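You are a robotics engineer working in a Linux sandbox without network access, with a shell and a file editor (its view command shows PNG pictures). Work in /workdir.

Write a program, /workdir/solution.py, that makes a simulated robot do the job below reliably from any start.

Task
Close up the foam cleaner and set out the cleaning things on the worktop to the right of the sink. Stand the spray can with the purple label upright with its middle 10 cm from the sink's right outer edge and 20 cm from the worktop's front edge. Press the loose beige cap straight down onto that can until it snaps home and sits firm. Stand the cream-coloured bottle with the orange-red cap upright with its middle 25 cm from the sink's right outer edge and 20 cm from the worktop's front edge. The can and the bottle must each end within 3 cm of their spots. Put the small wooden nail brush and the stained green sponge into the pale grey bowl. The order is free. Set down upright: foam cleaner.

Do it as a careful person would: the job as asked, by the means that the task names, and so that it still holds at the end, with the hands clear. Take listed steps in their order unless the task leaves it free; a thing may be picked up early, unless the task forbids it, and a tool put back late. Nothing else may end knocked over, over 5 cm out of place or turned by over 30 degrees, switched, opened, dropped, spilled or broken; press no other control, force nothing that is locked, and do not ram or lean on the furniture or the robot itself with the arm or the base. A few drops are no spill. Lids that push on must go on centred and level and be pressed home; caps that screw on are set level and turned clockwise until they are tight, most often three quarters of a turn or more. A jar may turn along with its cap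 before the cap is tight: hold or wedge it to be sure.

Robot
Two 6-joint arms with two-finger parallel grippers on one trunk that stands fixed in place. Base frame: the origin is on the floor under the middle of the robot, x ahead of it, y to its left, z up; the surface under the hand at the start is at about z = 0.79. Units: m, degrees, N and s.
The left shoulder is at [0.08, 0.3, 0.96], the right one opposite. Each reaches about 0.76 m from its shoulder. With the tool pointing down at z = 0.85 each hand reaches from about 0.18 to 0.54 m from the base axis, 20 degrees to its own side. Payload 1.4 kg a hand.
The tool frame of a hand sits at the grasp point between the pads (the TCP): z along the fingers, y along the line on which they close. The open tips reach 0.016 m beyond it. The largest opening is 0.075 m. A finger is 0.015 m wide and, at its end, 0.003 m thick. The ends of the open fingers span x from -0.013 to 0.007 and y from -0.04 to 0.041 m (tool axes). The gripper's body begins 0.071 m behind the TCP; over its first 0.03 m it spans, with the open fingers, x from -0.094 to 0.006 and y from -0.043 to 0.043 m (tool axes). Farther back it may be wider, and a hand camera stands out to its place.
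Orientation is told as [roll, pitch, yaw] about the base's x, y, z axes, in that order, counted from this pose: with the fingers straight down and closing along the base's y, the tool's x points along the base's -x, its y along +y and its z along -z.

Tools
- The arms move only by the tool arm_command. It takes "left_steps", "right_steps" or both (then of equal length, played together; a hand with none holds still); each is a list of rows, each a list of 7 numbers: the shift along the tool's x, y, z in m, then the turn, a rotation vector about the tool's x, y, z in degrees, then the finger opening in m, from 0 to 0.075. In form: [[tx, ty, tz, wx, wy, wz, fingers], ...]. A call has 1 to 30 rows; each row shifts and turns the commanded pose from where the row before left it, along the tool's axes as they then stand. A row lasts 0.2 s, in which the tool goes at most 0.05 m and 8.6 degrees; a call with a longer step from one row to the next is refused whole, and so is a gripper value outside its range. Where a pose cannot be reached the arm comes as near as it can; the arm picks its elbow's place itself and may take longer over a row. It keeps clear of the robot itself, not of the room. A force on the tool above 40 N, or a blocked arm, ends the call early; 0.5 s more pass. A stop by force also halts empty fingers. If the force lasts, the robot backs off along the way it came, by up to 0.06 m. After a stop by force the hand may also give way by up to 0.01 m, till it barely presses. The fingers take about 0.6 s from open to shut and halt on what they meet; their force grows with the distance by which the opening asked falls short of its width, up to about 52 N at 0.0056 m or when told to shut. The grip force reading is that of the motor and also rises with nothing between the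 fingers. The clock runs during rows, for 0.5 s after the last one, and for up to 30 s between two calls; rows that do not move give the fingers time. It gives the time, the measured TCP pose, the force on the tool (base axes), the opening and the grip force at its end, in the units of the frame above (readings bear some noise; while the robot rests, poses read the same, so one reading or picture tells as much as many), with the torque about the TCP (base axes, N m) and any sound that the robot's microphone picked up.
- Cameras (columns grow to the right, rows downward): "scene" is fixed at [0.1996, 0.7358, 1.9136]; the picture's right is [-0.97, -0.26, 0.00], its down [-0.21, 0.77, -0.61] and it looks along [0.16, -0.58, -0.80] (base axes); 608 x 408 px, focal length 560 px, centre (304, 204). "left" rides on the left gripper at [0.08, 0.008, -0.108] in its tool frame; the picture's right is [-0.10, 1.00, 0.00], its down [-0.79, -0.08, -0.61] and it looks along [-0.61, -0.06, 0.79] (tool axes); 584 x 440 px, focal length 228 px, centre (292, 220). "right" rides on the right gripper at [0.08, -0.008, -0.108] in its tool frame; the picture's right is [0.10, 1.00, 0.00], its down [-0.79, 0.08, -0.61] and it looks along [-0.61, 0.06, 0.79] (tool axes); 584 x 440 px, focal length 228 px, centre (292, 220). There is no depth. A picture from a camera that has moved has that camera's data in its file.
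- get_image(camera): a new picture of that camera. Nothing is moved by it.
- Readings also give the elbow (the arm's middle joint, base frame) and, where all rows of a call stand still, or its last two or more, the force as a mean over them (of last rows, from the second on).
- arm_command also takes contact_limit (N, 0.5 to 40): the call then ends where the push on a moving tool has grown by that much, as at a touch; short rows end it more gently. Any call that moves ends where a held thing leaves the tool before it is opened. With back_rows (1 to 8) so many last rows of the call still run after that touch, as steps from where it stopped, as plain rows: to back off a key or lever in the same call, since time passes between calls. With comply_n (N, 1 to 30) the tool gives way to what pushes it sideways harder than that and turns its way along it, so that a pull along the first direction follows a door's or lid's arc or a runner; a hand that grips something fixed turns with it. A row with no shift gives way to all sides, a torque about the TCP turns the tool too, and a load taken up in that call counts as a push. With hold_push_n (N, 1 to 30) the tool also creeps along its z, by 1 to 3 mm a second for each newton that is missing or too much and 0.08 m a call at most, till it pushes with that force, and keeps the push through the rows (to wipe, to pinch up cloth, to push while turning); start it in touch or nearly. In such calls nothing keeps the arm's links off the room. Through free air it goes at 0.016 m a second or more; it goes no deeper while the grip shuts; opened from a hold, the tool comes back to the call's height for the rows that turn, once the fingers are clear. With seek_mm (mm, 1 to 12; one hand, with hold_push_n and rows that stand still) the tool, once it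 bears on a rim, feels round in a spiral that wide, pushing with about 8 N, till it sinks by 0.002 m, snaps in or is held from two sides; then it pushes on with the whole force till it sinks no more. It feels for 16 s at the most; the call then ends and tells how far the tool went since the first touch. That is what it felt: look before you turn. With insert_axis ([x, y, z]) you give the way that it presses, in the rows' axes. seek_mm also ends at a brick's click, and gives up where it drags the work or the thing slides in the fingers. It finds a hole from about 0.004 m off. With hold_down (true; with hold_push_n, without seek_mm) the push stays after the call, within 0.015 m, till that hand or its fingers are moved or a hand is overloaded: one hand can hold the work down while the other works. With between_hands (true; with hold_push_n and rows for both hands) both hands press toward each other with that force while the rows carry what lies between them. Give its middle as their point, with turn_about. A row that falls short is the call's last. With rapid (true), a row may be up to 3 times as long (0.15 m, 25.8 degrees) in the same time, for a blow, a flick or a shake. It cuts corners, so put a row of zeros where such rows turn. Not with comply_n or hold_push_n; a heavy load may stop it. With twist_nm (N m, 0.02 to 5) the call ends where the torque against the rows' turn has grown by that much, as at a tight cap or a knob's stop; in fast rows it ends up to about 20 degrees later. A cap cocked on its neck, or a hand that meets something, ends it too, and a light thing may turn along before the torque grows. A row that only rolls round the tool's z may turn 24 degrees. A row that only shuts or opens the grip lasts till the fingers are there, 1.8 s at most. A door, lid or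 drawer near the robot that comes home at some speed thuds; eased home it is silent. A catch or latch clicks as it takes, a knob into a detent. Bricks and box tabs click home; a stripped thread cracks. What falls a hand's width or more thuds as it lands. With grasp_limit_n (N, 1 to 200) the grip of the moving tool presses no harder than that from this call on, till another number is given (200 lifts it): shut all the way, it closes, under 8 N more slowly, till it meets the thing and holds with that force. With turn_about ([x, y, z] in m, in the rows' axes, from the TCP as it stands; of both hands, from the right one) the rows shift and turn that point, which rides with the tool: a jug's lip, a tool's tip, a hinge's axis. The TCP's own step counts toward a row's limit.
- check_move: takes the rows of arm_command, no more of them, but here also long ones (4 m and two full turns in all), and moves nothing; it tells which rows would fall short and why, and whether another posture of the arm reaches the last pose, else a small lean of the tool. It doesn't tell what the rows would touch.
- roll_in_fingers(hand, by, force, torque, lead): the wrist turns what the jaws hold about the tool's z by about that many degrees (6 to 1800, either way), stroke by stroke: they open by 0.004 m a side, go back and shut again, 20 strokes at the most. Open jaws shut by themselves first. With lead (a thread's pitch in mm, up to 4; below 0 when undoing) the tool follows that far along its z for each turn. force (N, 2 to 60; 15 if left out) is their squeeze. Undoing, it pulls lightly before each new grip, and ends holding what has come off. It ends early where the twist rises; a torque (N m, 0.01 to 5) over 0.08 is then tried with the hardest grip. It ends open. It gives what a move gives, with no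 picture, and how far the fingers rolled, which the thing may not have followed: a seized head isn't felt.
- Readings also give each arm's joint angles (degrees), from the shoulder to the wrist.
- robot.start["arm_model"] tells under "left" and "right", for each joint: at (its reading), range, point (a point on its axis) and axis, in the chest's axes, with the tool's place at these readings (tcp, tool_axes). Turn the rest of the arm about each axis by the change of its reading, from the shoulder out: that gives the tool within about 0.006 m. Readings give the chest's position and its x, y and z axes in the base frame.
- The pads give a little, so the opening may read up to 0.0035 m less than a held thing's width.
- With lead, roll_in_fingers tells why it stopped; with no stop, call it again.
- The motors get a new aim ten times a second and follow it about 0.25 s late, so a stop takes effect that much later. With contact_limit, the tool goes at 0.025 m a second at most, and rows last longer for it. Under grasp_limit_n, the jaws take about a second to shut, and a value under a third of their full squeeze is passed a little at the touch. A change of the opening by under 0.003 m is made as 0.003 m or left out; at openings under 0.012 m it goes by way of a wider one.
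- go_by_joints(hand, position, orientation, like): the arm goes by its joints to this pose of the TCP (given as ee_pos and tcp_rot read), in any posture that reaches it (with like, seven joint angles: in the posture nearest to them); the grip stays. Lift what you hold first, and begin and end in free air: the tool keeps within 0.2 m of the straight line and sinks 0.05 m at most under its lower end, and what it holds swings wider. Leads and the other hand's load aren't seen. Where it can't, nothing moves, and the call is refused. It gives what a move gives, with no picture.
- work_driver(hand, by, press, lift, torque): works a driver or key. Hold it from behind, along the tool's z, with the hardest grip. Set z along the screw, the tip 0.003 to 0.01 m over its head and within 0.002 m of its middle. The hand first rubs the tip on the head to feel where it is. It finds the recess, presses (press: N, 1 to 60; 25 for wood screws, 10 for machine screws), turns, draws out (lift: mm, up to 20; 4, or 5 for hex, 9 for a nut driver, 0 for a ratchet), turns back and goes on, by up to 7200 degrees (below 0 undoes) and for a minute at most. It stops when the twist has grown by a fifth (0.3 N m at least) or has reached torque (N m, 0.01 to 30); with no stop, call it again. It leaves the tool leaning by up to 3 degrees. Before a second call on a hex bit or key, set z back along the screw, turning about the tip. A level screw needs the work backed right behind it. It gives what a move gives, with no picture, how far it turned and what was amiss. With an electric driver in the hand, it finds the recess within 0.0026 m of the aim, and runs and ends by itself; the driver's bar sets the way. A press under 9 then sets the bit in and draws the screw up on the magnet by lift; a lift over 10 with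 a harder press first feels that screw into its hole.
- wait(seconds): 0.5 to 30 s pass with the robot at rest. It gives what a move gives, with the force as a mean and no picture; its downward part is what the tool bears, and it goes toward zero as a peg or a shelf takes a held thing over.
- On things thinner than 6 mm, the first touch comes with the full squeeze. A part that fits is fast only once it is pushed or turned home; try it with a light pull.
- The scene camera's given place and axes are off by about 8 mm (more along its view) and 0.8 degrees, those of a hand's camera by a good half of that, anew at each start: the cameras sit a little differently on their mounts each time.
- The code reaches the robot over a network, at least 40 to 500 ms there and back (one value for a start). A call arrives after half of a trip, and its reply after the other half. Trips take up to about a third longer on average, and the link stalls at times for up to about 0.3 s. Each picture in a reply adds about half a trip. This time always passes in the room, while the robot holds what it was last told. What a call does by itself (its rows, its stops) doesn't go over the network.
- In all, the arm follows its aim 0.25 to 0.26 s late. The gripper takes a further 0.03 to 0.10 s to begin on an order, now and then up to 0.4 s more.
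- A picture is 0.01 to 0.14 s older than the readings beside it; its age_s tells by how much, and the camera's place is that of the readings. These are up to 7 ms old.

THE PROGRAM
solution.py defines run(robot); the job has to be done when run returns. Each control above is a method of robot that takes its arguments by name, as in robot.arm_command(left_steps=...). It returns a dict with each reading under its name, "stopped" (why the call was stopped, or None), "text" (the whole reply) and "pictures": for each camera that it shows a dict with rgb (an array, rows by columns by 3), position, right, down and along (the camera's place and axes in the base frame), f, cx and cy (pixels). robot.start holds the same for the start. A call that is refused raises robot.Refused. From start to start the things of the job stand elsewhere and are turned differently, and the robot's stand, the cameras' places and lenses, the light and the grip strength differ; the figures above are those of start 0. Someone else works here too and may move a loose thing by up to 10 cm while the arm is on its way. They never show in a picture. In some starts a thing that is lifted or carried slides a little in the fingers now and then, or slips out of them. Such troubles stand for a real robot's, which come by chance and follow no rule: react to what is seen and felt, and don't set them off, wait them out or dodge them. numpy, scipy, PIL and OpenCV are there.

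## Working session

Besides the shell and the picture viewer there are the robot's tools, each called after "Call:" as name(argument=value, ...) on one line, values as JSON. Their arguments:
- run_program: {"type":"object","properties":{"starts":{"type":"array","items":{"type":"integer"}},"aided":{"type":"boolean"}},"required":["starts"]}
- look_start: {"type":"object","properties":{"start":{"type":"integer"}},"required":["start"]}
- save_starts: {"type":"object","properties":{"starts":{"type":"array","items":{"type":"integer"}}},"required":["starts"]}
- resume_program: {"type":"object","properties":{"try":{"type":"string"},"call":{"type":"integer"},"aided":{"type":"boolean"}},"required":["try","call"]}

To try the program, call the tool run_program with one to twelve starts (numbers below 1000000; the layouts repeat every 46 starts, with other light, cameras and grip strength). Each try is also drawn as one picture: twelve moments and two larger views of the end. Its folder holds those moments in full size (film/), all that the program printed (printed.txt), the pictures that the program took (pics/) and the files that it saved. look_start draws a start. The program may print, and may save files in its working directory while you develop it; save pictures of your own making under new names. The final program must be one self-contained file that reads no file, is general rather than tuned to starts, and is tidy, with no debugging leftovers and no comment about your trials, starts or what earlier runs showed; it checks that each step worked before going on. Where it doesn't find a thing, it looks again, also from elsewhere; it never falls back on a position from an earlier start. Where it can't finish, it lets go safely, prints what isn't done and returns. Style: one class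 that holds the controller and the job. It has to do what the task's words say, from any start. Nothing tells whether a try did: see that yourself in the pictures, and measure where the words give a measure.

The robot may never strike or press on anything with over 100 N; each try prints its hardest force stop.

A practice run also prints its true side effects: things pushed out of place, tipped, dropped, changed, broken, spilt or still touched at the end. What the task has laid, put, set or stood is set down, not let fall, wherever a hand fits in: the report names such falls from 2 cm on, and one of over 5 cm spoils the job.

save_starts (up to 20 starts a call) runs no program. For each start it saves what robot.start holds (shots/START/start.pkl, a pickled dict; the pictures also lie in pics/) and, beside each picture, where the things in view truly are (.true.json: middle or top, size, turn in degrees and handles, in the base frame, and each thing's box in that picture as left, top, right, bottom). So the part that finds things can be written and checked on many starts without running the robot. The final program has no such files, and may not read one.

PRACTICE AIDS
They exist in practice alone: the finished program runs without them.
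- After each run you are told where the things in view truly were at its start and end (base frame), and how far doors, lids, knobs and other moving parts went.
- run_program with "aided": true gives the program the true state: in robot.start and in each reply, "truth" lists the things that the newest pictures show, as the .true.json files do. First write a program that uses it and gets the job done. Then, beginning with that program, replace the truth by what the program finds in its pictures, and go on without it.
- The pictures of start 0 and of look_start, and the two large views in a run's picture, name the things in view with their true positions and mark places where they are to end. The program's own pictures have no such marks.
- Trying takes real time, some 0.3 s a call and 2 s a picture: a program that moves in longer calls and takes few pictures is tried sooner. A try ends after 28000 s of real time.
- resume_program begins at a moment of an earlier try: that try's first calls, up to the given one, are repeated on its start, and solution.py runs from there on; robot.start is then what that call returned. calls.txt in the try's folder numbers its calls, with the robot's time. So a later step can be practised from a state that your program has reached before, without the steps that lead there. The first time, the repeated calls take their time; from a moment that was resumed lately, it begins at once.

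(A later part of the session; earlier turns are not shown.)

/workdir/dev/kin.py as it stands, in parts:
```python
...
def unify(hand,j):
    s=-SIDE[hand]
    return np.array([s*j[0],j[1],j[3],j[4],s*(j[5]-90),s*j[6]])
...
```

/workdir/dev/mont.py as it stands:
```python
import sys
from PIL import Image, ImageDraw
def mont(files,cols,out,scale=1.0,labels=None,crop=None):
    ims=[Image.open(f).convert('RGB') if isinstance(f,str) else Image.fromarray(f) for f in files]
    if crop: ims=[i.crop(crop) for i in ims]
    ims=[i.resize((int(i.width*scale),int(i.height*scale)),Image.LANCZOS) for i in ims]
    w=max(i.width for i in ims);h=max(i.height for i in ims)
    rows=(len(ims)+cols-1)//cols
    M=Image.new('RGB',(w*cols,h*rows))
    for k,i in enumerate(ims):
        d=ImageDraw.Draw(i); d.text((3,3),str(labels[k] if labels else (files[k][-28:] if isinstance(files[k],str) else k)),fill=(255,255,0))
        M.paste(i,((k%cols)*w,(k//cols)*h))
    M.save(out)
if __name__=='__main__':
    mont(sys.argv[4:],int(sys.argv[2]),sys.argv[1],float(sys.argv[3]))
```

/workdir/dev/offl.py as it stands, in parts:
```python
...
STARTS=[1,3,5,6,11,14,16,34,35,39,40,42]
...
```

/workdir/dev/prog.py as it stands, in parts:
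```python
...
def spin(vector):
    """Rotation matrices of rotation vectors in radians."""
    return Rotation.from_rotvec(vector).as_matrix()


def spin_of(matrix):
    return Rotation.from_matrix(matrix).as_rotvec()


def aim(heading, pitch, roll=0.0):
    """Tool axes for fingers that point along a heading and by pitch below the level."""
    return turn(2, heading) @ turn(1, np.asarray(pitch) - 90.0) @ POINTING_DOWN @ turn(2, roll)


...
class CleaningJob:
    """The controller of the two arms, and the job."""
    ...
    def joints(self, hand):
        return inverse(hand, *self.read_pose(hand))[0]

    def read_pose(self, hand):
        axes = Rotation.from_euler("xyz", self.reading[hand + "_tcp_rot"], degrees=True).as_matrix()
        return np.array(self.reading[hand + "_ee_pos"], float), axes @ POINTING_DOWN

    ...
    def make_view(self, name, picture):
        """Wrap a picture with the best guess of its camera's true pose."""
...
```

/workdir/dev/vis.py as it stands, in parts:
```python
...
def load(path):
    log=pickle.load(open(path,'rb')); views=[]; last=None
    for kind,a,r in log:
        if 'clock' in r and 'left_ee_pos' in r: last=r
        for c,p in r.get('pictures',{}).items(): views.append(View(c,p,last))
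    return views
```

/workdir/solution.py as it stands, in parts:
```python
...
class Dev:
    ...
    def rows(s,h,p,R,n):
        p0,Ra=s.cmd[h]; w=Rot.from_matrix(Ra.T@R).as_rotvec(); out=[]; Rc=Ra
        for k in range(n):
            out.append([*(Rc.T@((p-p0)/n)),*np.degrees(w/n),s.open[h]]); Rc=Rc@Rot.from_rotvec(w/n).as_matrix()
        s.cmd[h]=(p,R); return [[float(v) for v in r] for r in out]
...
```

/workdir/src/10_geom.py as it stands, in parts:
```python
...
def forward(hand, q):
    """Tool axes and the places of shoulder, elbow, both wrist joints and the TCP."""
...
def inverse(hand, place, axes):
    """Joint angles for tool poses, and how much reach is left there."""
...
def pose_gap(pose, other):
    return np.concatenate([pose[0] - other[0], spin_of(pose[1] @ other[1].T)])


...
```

```bash
cd /workdir/dev && grep -n "def unify" -A8 kin.py; cat > /tmp/v10.py <<'EOF'
import sys; sys.path.insert(0,'/workdir/dev')
from offl import *
from kin import unify
np.set_printoptions(precision=3,suppress=True,linewidth=200)
A=[];B=[];C=[];P=[]
for s in STARTS:
    log=pickle.load(open(f'/workdir/runs/005_start{s}/log.pkl','rb'))
    job=CleaningJob(Record(start=log[0][2]))
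    for kind,a,r in log[1:]:
        if kind=='move': job.reading=r; cmd=a
        elif a!='scene':
            v=job.make_view(a,r['pictures'][a]); qj=np.array(unify(a,job.reading[a+'_joint angles']))
            A.append(job.joints(a)-v.q); B.append(qj-v.q); C.append(qj-job.joints(a))
            P.append(np.r_[forward(a,qj)[1][4]-forward(a,v.q)[1][4],job.read_pose(a)[0]-forward(a,v.q)[1][4]]*1000)
            if s==1: print(a,job.reading[a+'_joint angles'],v.q)
for X in (A,B,C,P): print(np.mean(X,0),np.std(X,0))
EOF
python3 /tmp/v10.py
```

```text
15:def unify(hand,j):
16-    s=-SIDE[hand]
17-    return np.array([s*j[0],j[1],j[3],j[4],s*(j[5]-90),s*j[6]])
18-def fk(hand,q,full=False):
19-    p=np.array([0.06,0.3*SIDE[hand],0.96]); R=rz(q[0]); pts=[p]
20-    p=p+R@[0.02,0,0]; pts.append(p)
21-    R=R@ry(q[1]); p=p+R@[0,0,L1]; pts.append(p)
22-    R=R@ry(q[2]); p=p+R@ry(-BEND)@[0,0,L2]; pts.append(p)
23-    R=R@ry(q[3]); p=p+R@[0,0,L3]; pts.append(p)
left [-0.2, -4.0, 0.0, 103.2, 65.5, 89.7, -0.2] [  0.272  -4.163 103.423  65.41    0.296   0.189]
right [-0.2, -4.1, 0.0, 103.4, 65.9, 90.1, -0.1] [ -0.042  -4.428 103.628  65.988   0.194   0.009]
left [13.0, -19.4, 0.0, 107.0, 71.2, 77.9, -39.1] [-13.004 -19.565 107.136  71.26   12.126  39.102]
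right [-28.1, -10.1, 0.0, 100.4, 70.1, 87.3, -7.4] [-28.151 -10.388 100.563  70.204  -2.649  -7.39 ]
left [37.9, -10.4, 0.0, 100.3, 72.1, 92.0, -17.7] [-37.996 -10.527 100.461  72.079  -1.998  17.59 ]
right [34.4, -14.5, 0.0, 103.9, 71.4, 92.7, -15.4] [ 34.694 -14.725 104.054  71.463   2.793 -15.143]
left [26.2, -8.7, 0.0, 100.0, 48.5, 86.4, -5.0] [-26.25   -8.897 100.171  48.45    3.58    4.939]
right [26.1, -8.6, 0.0, 100.7, 48.8, 86.3, -4.8] [ 26.272  -8.746 100.83   48.885  -3.539  -4.672]
left [24.1, -8.9, 0.0, 103.2, 27.0, 105.9, 9.5] [-24.084  -9.123 103.424  26.912 -15.935  -9.532]
right [19.3, -6.5, 0.0, 101.1, 26.0, 102.0, 6.8] [ 19.467  -6.745 101.363  26.031  12.059   6.856]
[-0.039  0.01  -0.018  0.002 -0.018 -0.034] [0.168 0.149 0.139 0.103 0.108 0.149]
[-0.03   0.007 -0.023  0.002 -0.013 -0.032] [0.168 0.153 0.135 0.097 0.109 0.151]
[ 0.009 -0.003 -0.005 -0.001  0.005  0.002] [0.044 0.044 0.057 0.05  0.054 0.048]
[ 0.148 -0.172  0.079  0.129 -0.19   0.039] [0.752 0.756 0.356 0.739 0.752 0.317]
```

```bash
cd /workdir/dev && cat > /tmp/v11.py <<'EOF'
import sys; sys.path.insert(0,'/workdir/dev')
from offl import *
np.set_printoptions(precision=3,suppress=True,linewidth=200)
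def jac(h,q):
    R,P=forward(h,q); J=[]
    for d in np.eye(6)*.01:
        R2,P2=forward(h,q+d); J.append(pose_gap((P2[4],R2),(P[4],R))/np.radians(.01))
    return np.array(J).T
A=[];B=[];T=[]
for s in STARTS:
    log=pickle.load(open(f'/workdir/runs/005_start{s}/log.pkl','rb'))
    job=CleaningJob(Record(start=log[0][2]))
    for kind,a,r in log[1:]:
        if kind=='move': job.reading=r; cmd=a
        elif a!='scene':
            v=job.make_view(a,r['pictures'][a]); qc=inverse(a,*cmd[a])[0]
            W=np.r_[job.reading[a+'_wrist_force'],job.reading[a+'_wrist_torque']]
            T.append(jac(a,v.q).T@W); A.append(np.radians(v.q-qc)); B.append(np.radians(job.joints(a)-qc))
A,B,T=map(np.array,(A,B,T))
for X in (A,B):
    print([ '%.0f r%.2f'%((X[:,k]@T[:,k])/(X[:,k]@X[:,k]),np.corrcoef(X[:,k],T[:,k])[0,1]) for k in range(6)], np.degrees(X.std(0)))
print(T.std(0))
print(np.degrees(A[6::10]))
EOF
python3 /tmp/v11.py
```

```text
['20 r0.34', '-2 r0.01', '59 r0.46', '29 r0.31', '-0 r-0.03', '2 r0.16'] [0.311 0.476 0.499 0.473 0.349 0.365]
['33 r0.45', '-5 r-0.05', '70 r0.53', '30 r0.31', '1 r-0.01', '3 r0.18'] [0.236 0.439 0.479 0.459 0.338 0.33 ]
[0.309 0.473 1.099 0.695 0.14  0.067]
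[[-0.196 -0.53  -0.223  0.324 -0.237  0.378]
 [-0.208 -0.372 -0.49   0.543 -0.373  0.166]
 [-0.507 -0.436 -0.605  0.802 -0.614  0.331]
 [ 0.179 -0.332 -0.296  0.637  0.208  0.641]
 [-0.197 -0.492  0.096  0.181 -0.284  0.088]
 [ 0.05  -0.384 -0.324  0.461 -0.119  0.27 ]
 [-0.379 -0.249 -0.32   0.486 -0.486  0.353]
 [-0.401 -0.44  -0.276  0.795 -0.391  0.293]
 [-0.532  0.239 -0.494  0.399 -0.574  0.102]
 [-0.507 -0.413 -0.43   0.307 -0.598  0.087]
 [-0.056 -0.402 -0.135  0.43  -0.153  0.485]
 [-0.36  -0.744 -0.294  0.686 -0.402  0.236]]
```

```bash
cd /workdir && cat > dev/rec.py <<'EOF'


import pickle, traceback
class Recorder:
    def __init__(s, robot):
        s._r=robot; s.start=robot.start; s.Refused=robot.Refused; s.log=[('start',{},robot.start)]
    def __getattr__(s,name):
        f=getattr(s._r,name)
        def call(**kw):
            r=f(**kw); s.log.append((name,kw,r)); return r
        return call
    def note(s,*a):
        s.log.append(('note',a,{}))
    def save(s):
        pickle.dump(s.log,open('log.pkl','wb'))
EOF
cat > dev/exp3.py <<'EOF'
def run(robot):
    r=Recorder(robot); job=CleaningJob(r); h='right'
    st={'c':job.read_pose(h),'o':0.075}
    def move(p,R=None,n=None,still=0,**kw):
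        p0,R0=st['c']; R=R0 if R is None else R; p=np.array(p,float); w=spin_of(R0.T@R)
        n=n or max(int(np.linalg.norm(p-p0)/.03)+1,int(np.degrees(np.linalg.norm(w))/6)+1); rows=[]
        for k in range(n):
            rows.append([*map(float,(R0@spin(w*k/n)).T@((p-p0)/n)),*map(float,np.degrees(w/n)),st['o']])
        st['c']=p,R; r.note('cmd',p,R)
        job.reading=r.arm_command(right_steps=rows+[[0,0,0,0,0,0,st['o']]]*still,**kw); return job.reading
    try:
        move((.40,-.3,.93),aim(0,75)); st['o']=0.0
        move((.48,-.2,.86),aim(15,60)); r.get_image(camera=h); r.wait(seconds=.5); r.wait(seconds=1); r.get_image(camera=h)
        for d in [(.002,0,0)]*3+[(-.002,0,0)]*5+[(0,.002,0)]*3+[(0,0,-.002)]*3:
            move(st['c'][0]+d,still=2); r.get_image(camera=h)
        move((.48,-.2,.83))
        for k in range(14):
            a=move(st['c'][0]-[0,0,.005],still=2)
            if a['stopped'] or a['right_wrist_force'][2]>28: break
        r.get_image(camera=h)
        move((.48,-.2,.835),still=2)
        a=move((.48,-.2,.775),n=12,contact_limit=6); print(a['text'][:400])
        move(st['c'][0],still=2); move(st['c'][0]+[0,0,.01],still=2); move(st['c'][0]-[0,0,.01],still=2)
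        a=move(st['c'][0],still=9,hold_push_n=20,insert_axis=[float(x) for x in st['c'][1].T@[0,0,-1.]]); print(a['text'][:400])
        move(st['c'][0],still=2); move(st['c'][0]+[0,0,.02],still=2);move(st['c'][0]+[0,0,.04],still=2)
    finally: r.save()
EOF
cat dev/prog.py dev/rec.py dev/exp3.py > solution.py
```

```text
(no output)
```

Call:
run_program(starts=[1])

```text
start 1: the program ran to its end; ended at 56 s after 59 calls; force stops 0; side effects: none; picture: runs/006_start1/film.png
truly, at the start (base frame, m): foam cleaner can middle [0.649, -0.033, 0.865], turned 77.0 degrees; sink-side worktop top [0.44, -0.16, 0.79], turned -90.0 degrees; cream cleaner bottle middle [0.737, -0.061, 0.911], turned -98.0 degrees; nail brush middle [0.345, -0.425, 0.807], turned -126.0 degrees; cleaning bowl middle [0.521, -0.557, 0.824], turned -171.0 degrees; old scouring sponge middle [0.35, -0.25, 0.808]; used sediment cartridge middle [0.456, 0.25, 0.729], turned -89.0 degrees; used granular carbon cartridge middle [0.488, 0.195, 0.726], turned -90.0 degrees; foam can cap middle [0.35, -0.08, 0.813], turned -90.0 degrees; dish cloth middle [0.598, 0.361, 0.745], its own corners [[0.54, 0.398, 0.755], [0.653, 0.395, 0.754], [0.654, 0.35, 0.657], [0.542, 0.342, 0.657]], 25% lying open; used sediment cartridge middle [0.464, 0.107, 0.727], turned -90.0 degrees; used carbon block cartridge middle [0.527, 0.135, 0.725], turned -80.0 degrees; chopstick middle [0.65, -0.175, 0.905], turned -90.0 degrees; chopstick middle [0.664, -0.176, 0.905], turned -90.0 degrees; chopstick middle [0.678, -0.177, 0.904], turned -90.0 degrees; chopstick holder middle [0.674, -0.149, 0.865], turned -94.0 degrees
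truly, at the end (base frame, m): foam cleaner can middle [0.649, -0.033, 0.865], turned 77.0 degrees; sink-side worktop top [0.44, -0.16, 0.79], turned -90.0 degrees; cream cleaner bottle middle [0.737, -0.061, 0.911], turned -98.0 degrees; cleaning bowl middle [0.521, -0.557, 0.824], turned -171.0 degrees; old scouring sponge middle [0.35, -0.25, 0.808]; foam can cap middle [0.35, -0.08, 0.813], turned -90.0 degrees; used sediment cartridge middle [0.456, 0.25, 0.729], turned -89.0 degrees; chopstick middle [0.65, -0.175, 0.905], turned -90.0 degrees; chopstick holder middle [0.674, -0.149, 0.865], turned -94.0 degrees; used granular carbon cartridge middle [0.488, 0.195, 0.726], turned -90.0 degrees; chopstick middle [0.664, -0.176, 0.905], turned -90.0 degrees; chopstick middle [0.678, -0.177, 0.904], turned -90.0 degrees; chopstick middle [0.691, -0.177, 0.904], turned -90.0 degrees; dish cloth middle [0.598, 0.361, 0.745], its own corners [[0.54, 0.398, 0.755], [0.653, 0.395, 0.754], [0.654, 0.35, 0.657], [0.542, 0.342, 0.657]], 25% lying open; used sediment cartridge middle [0.464, 0.107, 0.727], turned -90.0 degrees; used carbon block cartridge middle [0.527, 0.135, 0.725], turned -80.0 degrees
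truly, parts that move: foam can button slides from 0 (shut) to 3 (open) mm: -0 at the start, -0 to -0 on the way, -0 at the end
clock: 45.6
left_ee_pos: [0.3997, 0.2999, 0.8849]
left_tcp_rot: [-0.4, -0.6, -0.1]
left_wrist_force: [0.0, 0.1, -0.5]
left_wrist_torque: [0.01, 0.01, 0.0]
left_grip_width: 0.0751
left_gripper_force: 0.1
left_joint angles: [-0.1, 26.7, 0.0, 93.2, 59.5, 89.6, -0.2]
left_elbow: [0.1989, 0.3, 1.196]
right_ee_pos: [0.4808, -0.199, 0.802]
right_tcp_rot: [0.2, -30.1, 14.7]
right_wrist_force: [-0.9, -0.4,
clock: 51.8
left_ee_pos: [0.3997, 0.2998, 0.8849]
left_tcp_rot: [-0.4, -0.6, -0.1]
left_wrist_force: [-0.9, 0.9, -0.3]
left_mean force: [-0.2, 0.13, -0.13]
left_wrist_torque: [-0.02, 0.01, 0.03]
left_grip_width: 0.0751
left_gripper_force: 0.0
left_joint angles: [-0.1, 26.7, 0.0, 93.2, 59.5, 89.6, -0.2]
left_elbow: [0.1989, 0.3, 1.196]
right_ee_pos: [0.4807, -0.1995, 0.8004]
right_tcp_rot: [0.2, -3
```

```bash
cd /workdir/dev && cat >> offl.py <<'EOF'
def jac(h,q):
    R,P=forward(h,q); J=[]
    for d in np.eye(6)*.01:
        R2,P2=forward(h,q+d); J.append(pose_gap((P2[4],R2),(P[4],R))/np.radians(.01))
    return np.array(J).T
EOF
cat > /tmp/v12.py <<'EOF'
import sys; sys.path.insert(0,'/workdir/dev')
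from offl import *
np.set_printoptions(precision=1,suppress=True,linewidth=200)
log=pickle.load(open('/workdir/runs/006_start1/log.pkl','rb')); h='right'
job=CleaningJob(Record(start=log[0][2]))
for kind,a,r in log[1:]:
    if kind=='note': cmd=a[1:]; qc=inverse(h,*cmd)[0]
    elif kind=='get_image':
        v=job.make_view(h,r['pictures'][h]); print('        pic',(forward(h,v.q)[1][4]-cmd[0])*1000,np.round(v.q-qc,2).tolist())
    else:
        job.reading=r; q=job.joints(h); W=np.r_[r[h+'_wrist_force'],r[h+'_wrist_torque']]
        print(kind[:4],(cmd[0]*1000).astype(int),(job.read_pose(h)[0]-cmd[0])*1000,np.round(q-qc,2).tolist(),'F',r[h+'_wrist_force'],'tau',jac(h,q).T@W,r['stopped'] or '')
for kind,a,r in log:
    if 'contact_limit' in a or 'hold_push_n' in a: print({k:v for k,v in r.items() if k not in('text',) and not k.startswith('left')}, r['text'][-330:])
EOF
python3 /tmp/v12.py
```

```text
arm_ [ 400 -300  930] [ 1.2 -0.6 -1.9] [-0.05, 0.87, -0.66, 0.39, 0.09, -0.05] F [2.6, -1.8, -0.5] tau [-0.5  0.1 -0.6 -0.6  0.3 -0.1] 
arm_ [ 480 -200  860] [ 1.3 -1.7  6.1] [-0.25, -0.67, -0.42, 0.69, 0.11, 0.39] F [-3.3, -1.3, 0.3] tau [-0.2  0.3  1.2  0.9 -0.  -0. ] 
        pic [-0.  -1.3  6.4] [-0.17, -0.94, -0.11, 0.63, 0.11, 0.46]
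wait [ 480 -200  860] [ 1.2 -1.6  6.1] [-0.28, -0.68, -0.4, 0.69, 0.0, 0.37] F [-0.4, -0.9, 1.4] tau [-0.4 -0.5 -0.2  0.1  0.1  0. ] 
wait [ 480 -200  860] [ 1.1 -1.6  6. ] [-0.28, -0.69, -0.37, 0.66, 0.0, 0.37] F [-0.9, -0.1, 1.9] tau [ 0.  -0.6 -0.2  0.2  0.   0. ] 
        pic [-0.2 -1.2  6.4] [-0.16, -0.95, -0.1, 0.65, 0.09, 0.44]
arm_ [ 482 -200  860] [-1.5 -1.5  2.6] [-0.17, -0.54, 0.09, 0.54, 0.07, 0.46] F [-2.9, -0.7, 0.3] tau [-0.   0.2  1.   0.7 -0.   0. ] 
        pic [-2.9 -1.2  2.6] [-0.07, -0.8, 0.47, 0.42, 0.13, 0.52]
arm_ [ 484 -200  860] [-3.1 -1.6  1.4] [-0.13, -0.66, 0.55, 0.31, 0.09, 0.49] F [-4.1, -0.5, 1.0] tau [ 0.2  0.   1.1  0.9 -0.1  0. ] 
        pic [-4.6 -1.1  1.6] [0.0, -0.96, 0.93, 0.21, 0.17, 0.56]
arm_ [ 486 -200  860] [-2.2 -2.2  1.1] [-0.25, -0.55, 0.5, 0.15, 0.03, 0.39] F [0.3, 0.5, -0.4] tau [ 0.1  0.1 -0.  -0.1 -0.   0.1] 
        pic [-3.4 -1.3  1.1] [-0.07, -0.74, 0.77, 0.07, 0.1, 0.42]
arm_ [ 484 -200  860] [-0.2 -1.   0.8] [-0.16, -0.09, -0.1, 0.29, -0.03, 0.29] F [0.6, -0.5, 0.7] tau [-0.3 -0.3 -0.4 -0.2  0.1  0. ] 
        pic [-1.5 -0.8  1. ] [-0.07, -0.36, 0.23, 0.22, 0.08, 0.37]
arm_ [ 482 -200  860] [ 0.3 -1.  -0.6] [-0.18, 0.2, -0.21, 0.21, -0.03, 0.28] F [2.4, 0.2, -0.5] tau [-0.2  0.  -0.6 -0.5  0.  -0. ] 
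        pic [-0.9 -0.5 -0.5] [-0.03, 0.03, -0.03, 0.27, 0.1, 0.35]
arm_ [ 480 -200  860] [-0.4 -1.8 -3.4] [-0.27, 0.63, -0.31, 0.38, -0.07, 0.19] F [4.0, 1.1, -0.4] tau [ 0.1 -0.2 -1.3 -0.9 -0.   0. ] 
        pic [-1.9 -1.2 -3. ] [-0.11, 0.36, -0.01, 0.39, 0.05, 0.3]
arm_ [ 478 -200  860] [-0.8 -1.9 -3.8] [-0.27, 0.72, -0.4, 0.59, -0.06, 0.19] F [5.1, -0.4, 0.0] tau [-0.6 -0.4 -1.6 -1.   0.3 -0.1] 
        pic [-1.9 -1.4 -3.7] [-0.15, 0.52, -0.15, 0.53, -0.0, 0.23]
arm_ [ 476 -200  860] [-0.7 -2.3 -4.4] [-0.33, 0.78, -0.34, 0.46, -0.09, 0.14] F [4.7, -0.4, -1.3] tau [-0.6  0.1 -1.1 -0.9  0.2 -0. ] 
        pic [-2.1 -1.7 -4.1] [-0.19, 0.56, -0.1, 0.5, -0.02, 0.2]
arm_ [ 476 -198  860] [-1.  -2.2 -4. ] [-0.34, 0.69, -0.3, 0.52, -0.25, -0.13] F [3.1, 0.4, 0.1] tau [-0.1 -0.3 -1.1 -0.7  0.  -0. ] 
        pic [-2.3 -1.4 -4.1] [-0.17, 0.48, 0.02, 0.39, -0.14, -0.05]
arm_ [ 476 -196  860] [-1.7 -1.7 -4.1] [-0.26, 0.59, -0.13, 0.45, -0.31, -0.24] F [3.8, 0.6, -0.3] tau [-0.1 -0.3 -1.2 -0.8 -0.  -0.1] 
        pic [-2.8 -1.2 -4.1] [-0.16, 0.39, 0.15, 0.36, -0.28, -0.17]
arm_ [ 476 -194  860] [-2.  -2.2 -4.2] [-0.37, 0.52, -0.01, 0.4, -0.47, -0.33] F [1.8, -0.9, -1.1] tau [-0.5  0.3 -0.2 -0.2  0.2 -0.1] 
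        pic [-3.1 -1.8 -4. ] [-0.26, 0.31, 0.26, 0.32, -0.4, -0.28]
arm_ [ 476 -194  858] [-1.3 -2.  -2.1] [-0.37, 0.32, -0.19, 0.57, -0.47, -0.32] F [0.1, -1.6, -0.8] tau [-0.6  0.4  0.4  0.2  0.2 -0.1] 
        pic [-2.2 -1.2 -1.7] [-0.21, 0.14, -0.01, 0.56, -0.39, -0.25]
arm_ [ 476 -194  856] [ 0.6 -0.9  0.4] [-0.28, 0.16, -0.41, 0.46, -0.44, -0.24] F [2.1, 0.1, 0.4] tau [-0.1 -0.3 -0.8 -0.5  0.  -0. ] 
        pic [-0.8 -0.4  0.7] [-0.16, -0.1, -0.12, 0.43, -0.4, -0.2]
arm_ [ 476 -194  854] [ 1.2 -0.6  2.7] [-0.26, -0.07, -0.59, 0.67, -0.43, -0.23] F [1.7, -0.4, 1.2] tau [-0.3 -0.6 -0.8 -0.4  0.1 -0.1] 
        pic [-0.  -0.3  3. ] [-0.16, -0.29, -0.35, 0.68, -0.38, -0.22]
arm_ [ 480 -200  830] [2.4 2.6 6.3] [0.21, -0.41, -0.89, 0.91, -0.05, 0.28] F [-1.7, -0.2, 2.8] tau [ 0.1 -0.8 -0.1  0.3 -0.   0. ] 
arm_ [ 480 -200  825] [2.1 2.6 5.8] [0.24, -0.37, -0.87, 0.94, 0.01, 0.38] F [-0.2, -0.1, 2.4] tau [-0.1 -0.9 -0.6 -0.1  0.   0. ] 
arm_ [ 480 -200  820] [1.5 2.4 5.8] [0.23, -0.57, -0.54, 0.7, 0.01, 0.37] F [-0.2, 1.6, 0.8] tau [ 0.6 -0.3 -0.2 -0.  -0.3  0.1] 
arm_ [ 480 -200  815] [1.5 2.2 5.7] [0.2, -0.53, -0.62, 0.85, -0.01, 0.35] F [0.1, 0.6, 2.7] tau [ 0.2 -1.1 -0.8 -0.2 -0.1  0.1] 
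arm_ [ 480 -200  809] [1.1 2.1 6.8] [0.2, -0.81, -0.44, 0.85, -0.01, 0.35] F [-0.7, 0.0, 2.1] tau [ 0.  -0.8 -0.3  0.  -0.   0. ] 
arm_ [ 480 -200  804] [1.  0.9 5.9] [0.04, -0.73, -0.37, 0.79, -0.04, 0.3] F [0.2, 1.5, 2.6] tau [ 0.5 -1.1 -0.9 -0.3 -0.2  0.1] 
arm_ [ 480 -200  799] [0.6 0.6 6. ] [0.01, -0.84, -0.22, 0.76, -0.05, 0.27] F [0.1, 0.3, 2.0] tau [ 0.1 -0.8 -0.6 -0.1  0.   0. ] 
arm_ [ 480 -200  794] [1.  1.  6.4] [0.05, -0.87, -0.23, 0.71, -0.03, 0.31] F [-0.9, -0.2, 1.9] tau [-0.  -0.6 -0.1  0.1  0.   0. ] 
arm_ [ 480 -200  789] [ 1.1  0.9 11.2] [0.04, -1.54, -0.51, 1.66, -0.04, 0.3] F [-1.0, 0.5, 6.1] tau [ 0.3 -2.3 -1.3 -0.2 -0.1  0.1] 
arm_ [ 480 -200  784] [ 1.1  1.3 16. ] [0.09, -2.23, -0.78, 2.6, -0.01, 0.35] F [-3.1, -0.7, 9.1] tau [ 0.  -3.2 -1.2  0.1  0.  -0. ] 
arm_ [ 480 -200  779] [ 1.3  0.7 21.1] [0.0, -3.02, -0.91, 3.42, -0.06, 0.27] F [-4.3, -1.5, 12.7] tau [-0.2 -4.5 -1.8 -0.   0.1 -0. ] 
arm_ [ 480 -200  774] [ 1.4  0.8 25.8] [0.01, -3.71, -1.13, 4.34, -0.06, 0.28] F [-6.2, -0.7, 16.7] tau [ 0.3 -5.9 -2.2  0.1 -0.1  0. ] 
arm_ [ 480 -200  769] [ 1.4  0.7 30.6] [-0.0, -4.45, -1.3, 5.25, -0.06, 0.26] F [-7.8, -1.1, 19.8] tau [ 0.3 -6.9 -2.4  0.2 -0.1  0. ] 
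arm_ [ 480 -200  764] [ 1.3  1.  35.3] [0.04, -5.24, -1.31, 5.95, -0.04, 0.3] F [-9.5, -2.5, 21.6] tau [-0.1 -7.3 -2.2  0.4  0.1 -0. ] 
arm_ [ 480 -200  759] [ 1.3  0.9 40.1] [0.03, -6.01, -1.44, 6.85, -0.05, 0.29] F [-11.6, -2.2, 25.4] tau [ 0.2 -8.5 -2.5  0.6 -0.1  0.1] 
        pic [-0.1  1.1 40.4] [0.13, -6.26, -1.11, 6.78, 0.05, 0.35]
arm_ [ 480 -200  835] [-5.2 -0.3 -6.3] [0.09, 0.31, 0.87, -0.29, 0.02, 0.33] F [0.0, 0.4, -1.6] tau [ 0.1  0.6  0.4  0.1 -0.   0. ] 
arm_ [ 480 -200  775] [ 0.8  1.  27. ] [0.06, -3.77, -1.55, 5.21, -0.02, 0.32] F [-0.9, -0.4, 0.2] tau [-0.1  0.   0.3  0.2  0.1 -0. ] stopped in row 10 (right hand): the force on the tool changed by as much as was asked; the commanded pose now lies on the row's line, as far along as the tool got
arm_ [ 480 -200  775] [ 0.8  0.7 27. ] [0.02, -3.78, -1.53, 5.21, -0.04, 0.28] F [0.9, 0.6, 1.0] tau [ 0.2 -0.5 -0.6 -0.3  0.  -0. ] 
arm_ [ 480 -200  785] [-3.9 -0.4 19.2] [0.03, -2.91, -1.09, 4.9, -0.01, 0.28] F [0.5, 0.7, -2.7] tau [ 0.2  1.   0.5  0.  -0.1  0.1] 
arm_ [ 480 -200  775] [ 1.2  1.1 31. ] [0.06, -4.39, -1.55, 5.53, -0.03, 0.32] F [1.4, 0.6, 0.3] tau [ 0.1 -0.3 -0.6 -0.3 -0.   0. ] 
arm_ [ 480 -200  775] [ 0.7  0.5 25.4] [-0.01, -3.83, -0.77, 4.0, -0.07, 0.26] F [-10.2, -2.7, 20.7] tau [-0.2 -6.8 -1.6  0.8  0.1  0.1] 
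arm_ [ 480 -200  775] [ 0.6  0.6 25.4] [0.01, -3.84, -0.75, 3.99, -0.06, 0.28] F [-9.6, -2.0, 21.1] tau [ 0.1 -7.  -2.   0.6 -0.   0.1] 
arm_ [ 480 -200  795] [0.8 0.7 6.2] [0.02, -0.99, 0.1, 0.29, -0.06, 0.28] F [-3.9, -0.9, 9.4] tau [-0.  -3.3 -1.1  0.1  0.1  0. ] 
arm_ [ 480 -200  835] [ -3.8  -0.2 -13.2] [0.02, 1.4, 1.05, -1.55, -0.12, 0.26] F [0.2, 0.3, -2.2] tau [0.  0.8 0.5 0.1 0.  0.1] Traceback (most recent call last):
  File "/tmp/v12.py", line 14, in <module>
    if 'contact_limit' in a or 'hold_push_n' in a: print({k:v for k,v in r.items() if k not in('text',) and not k.startswith('left')}, r['text'][-330:])
       ^^^^^^^^^^^^^^^^^^^^
ValueError: The truth value of an array with more than one element is ambiguous. Use a.any() or a.all()
```

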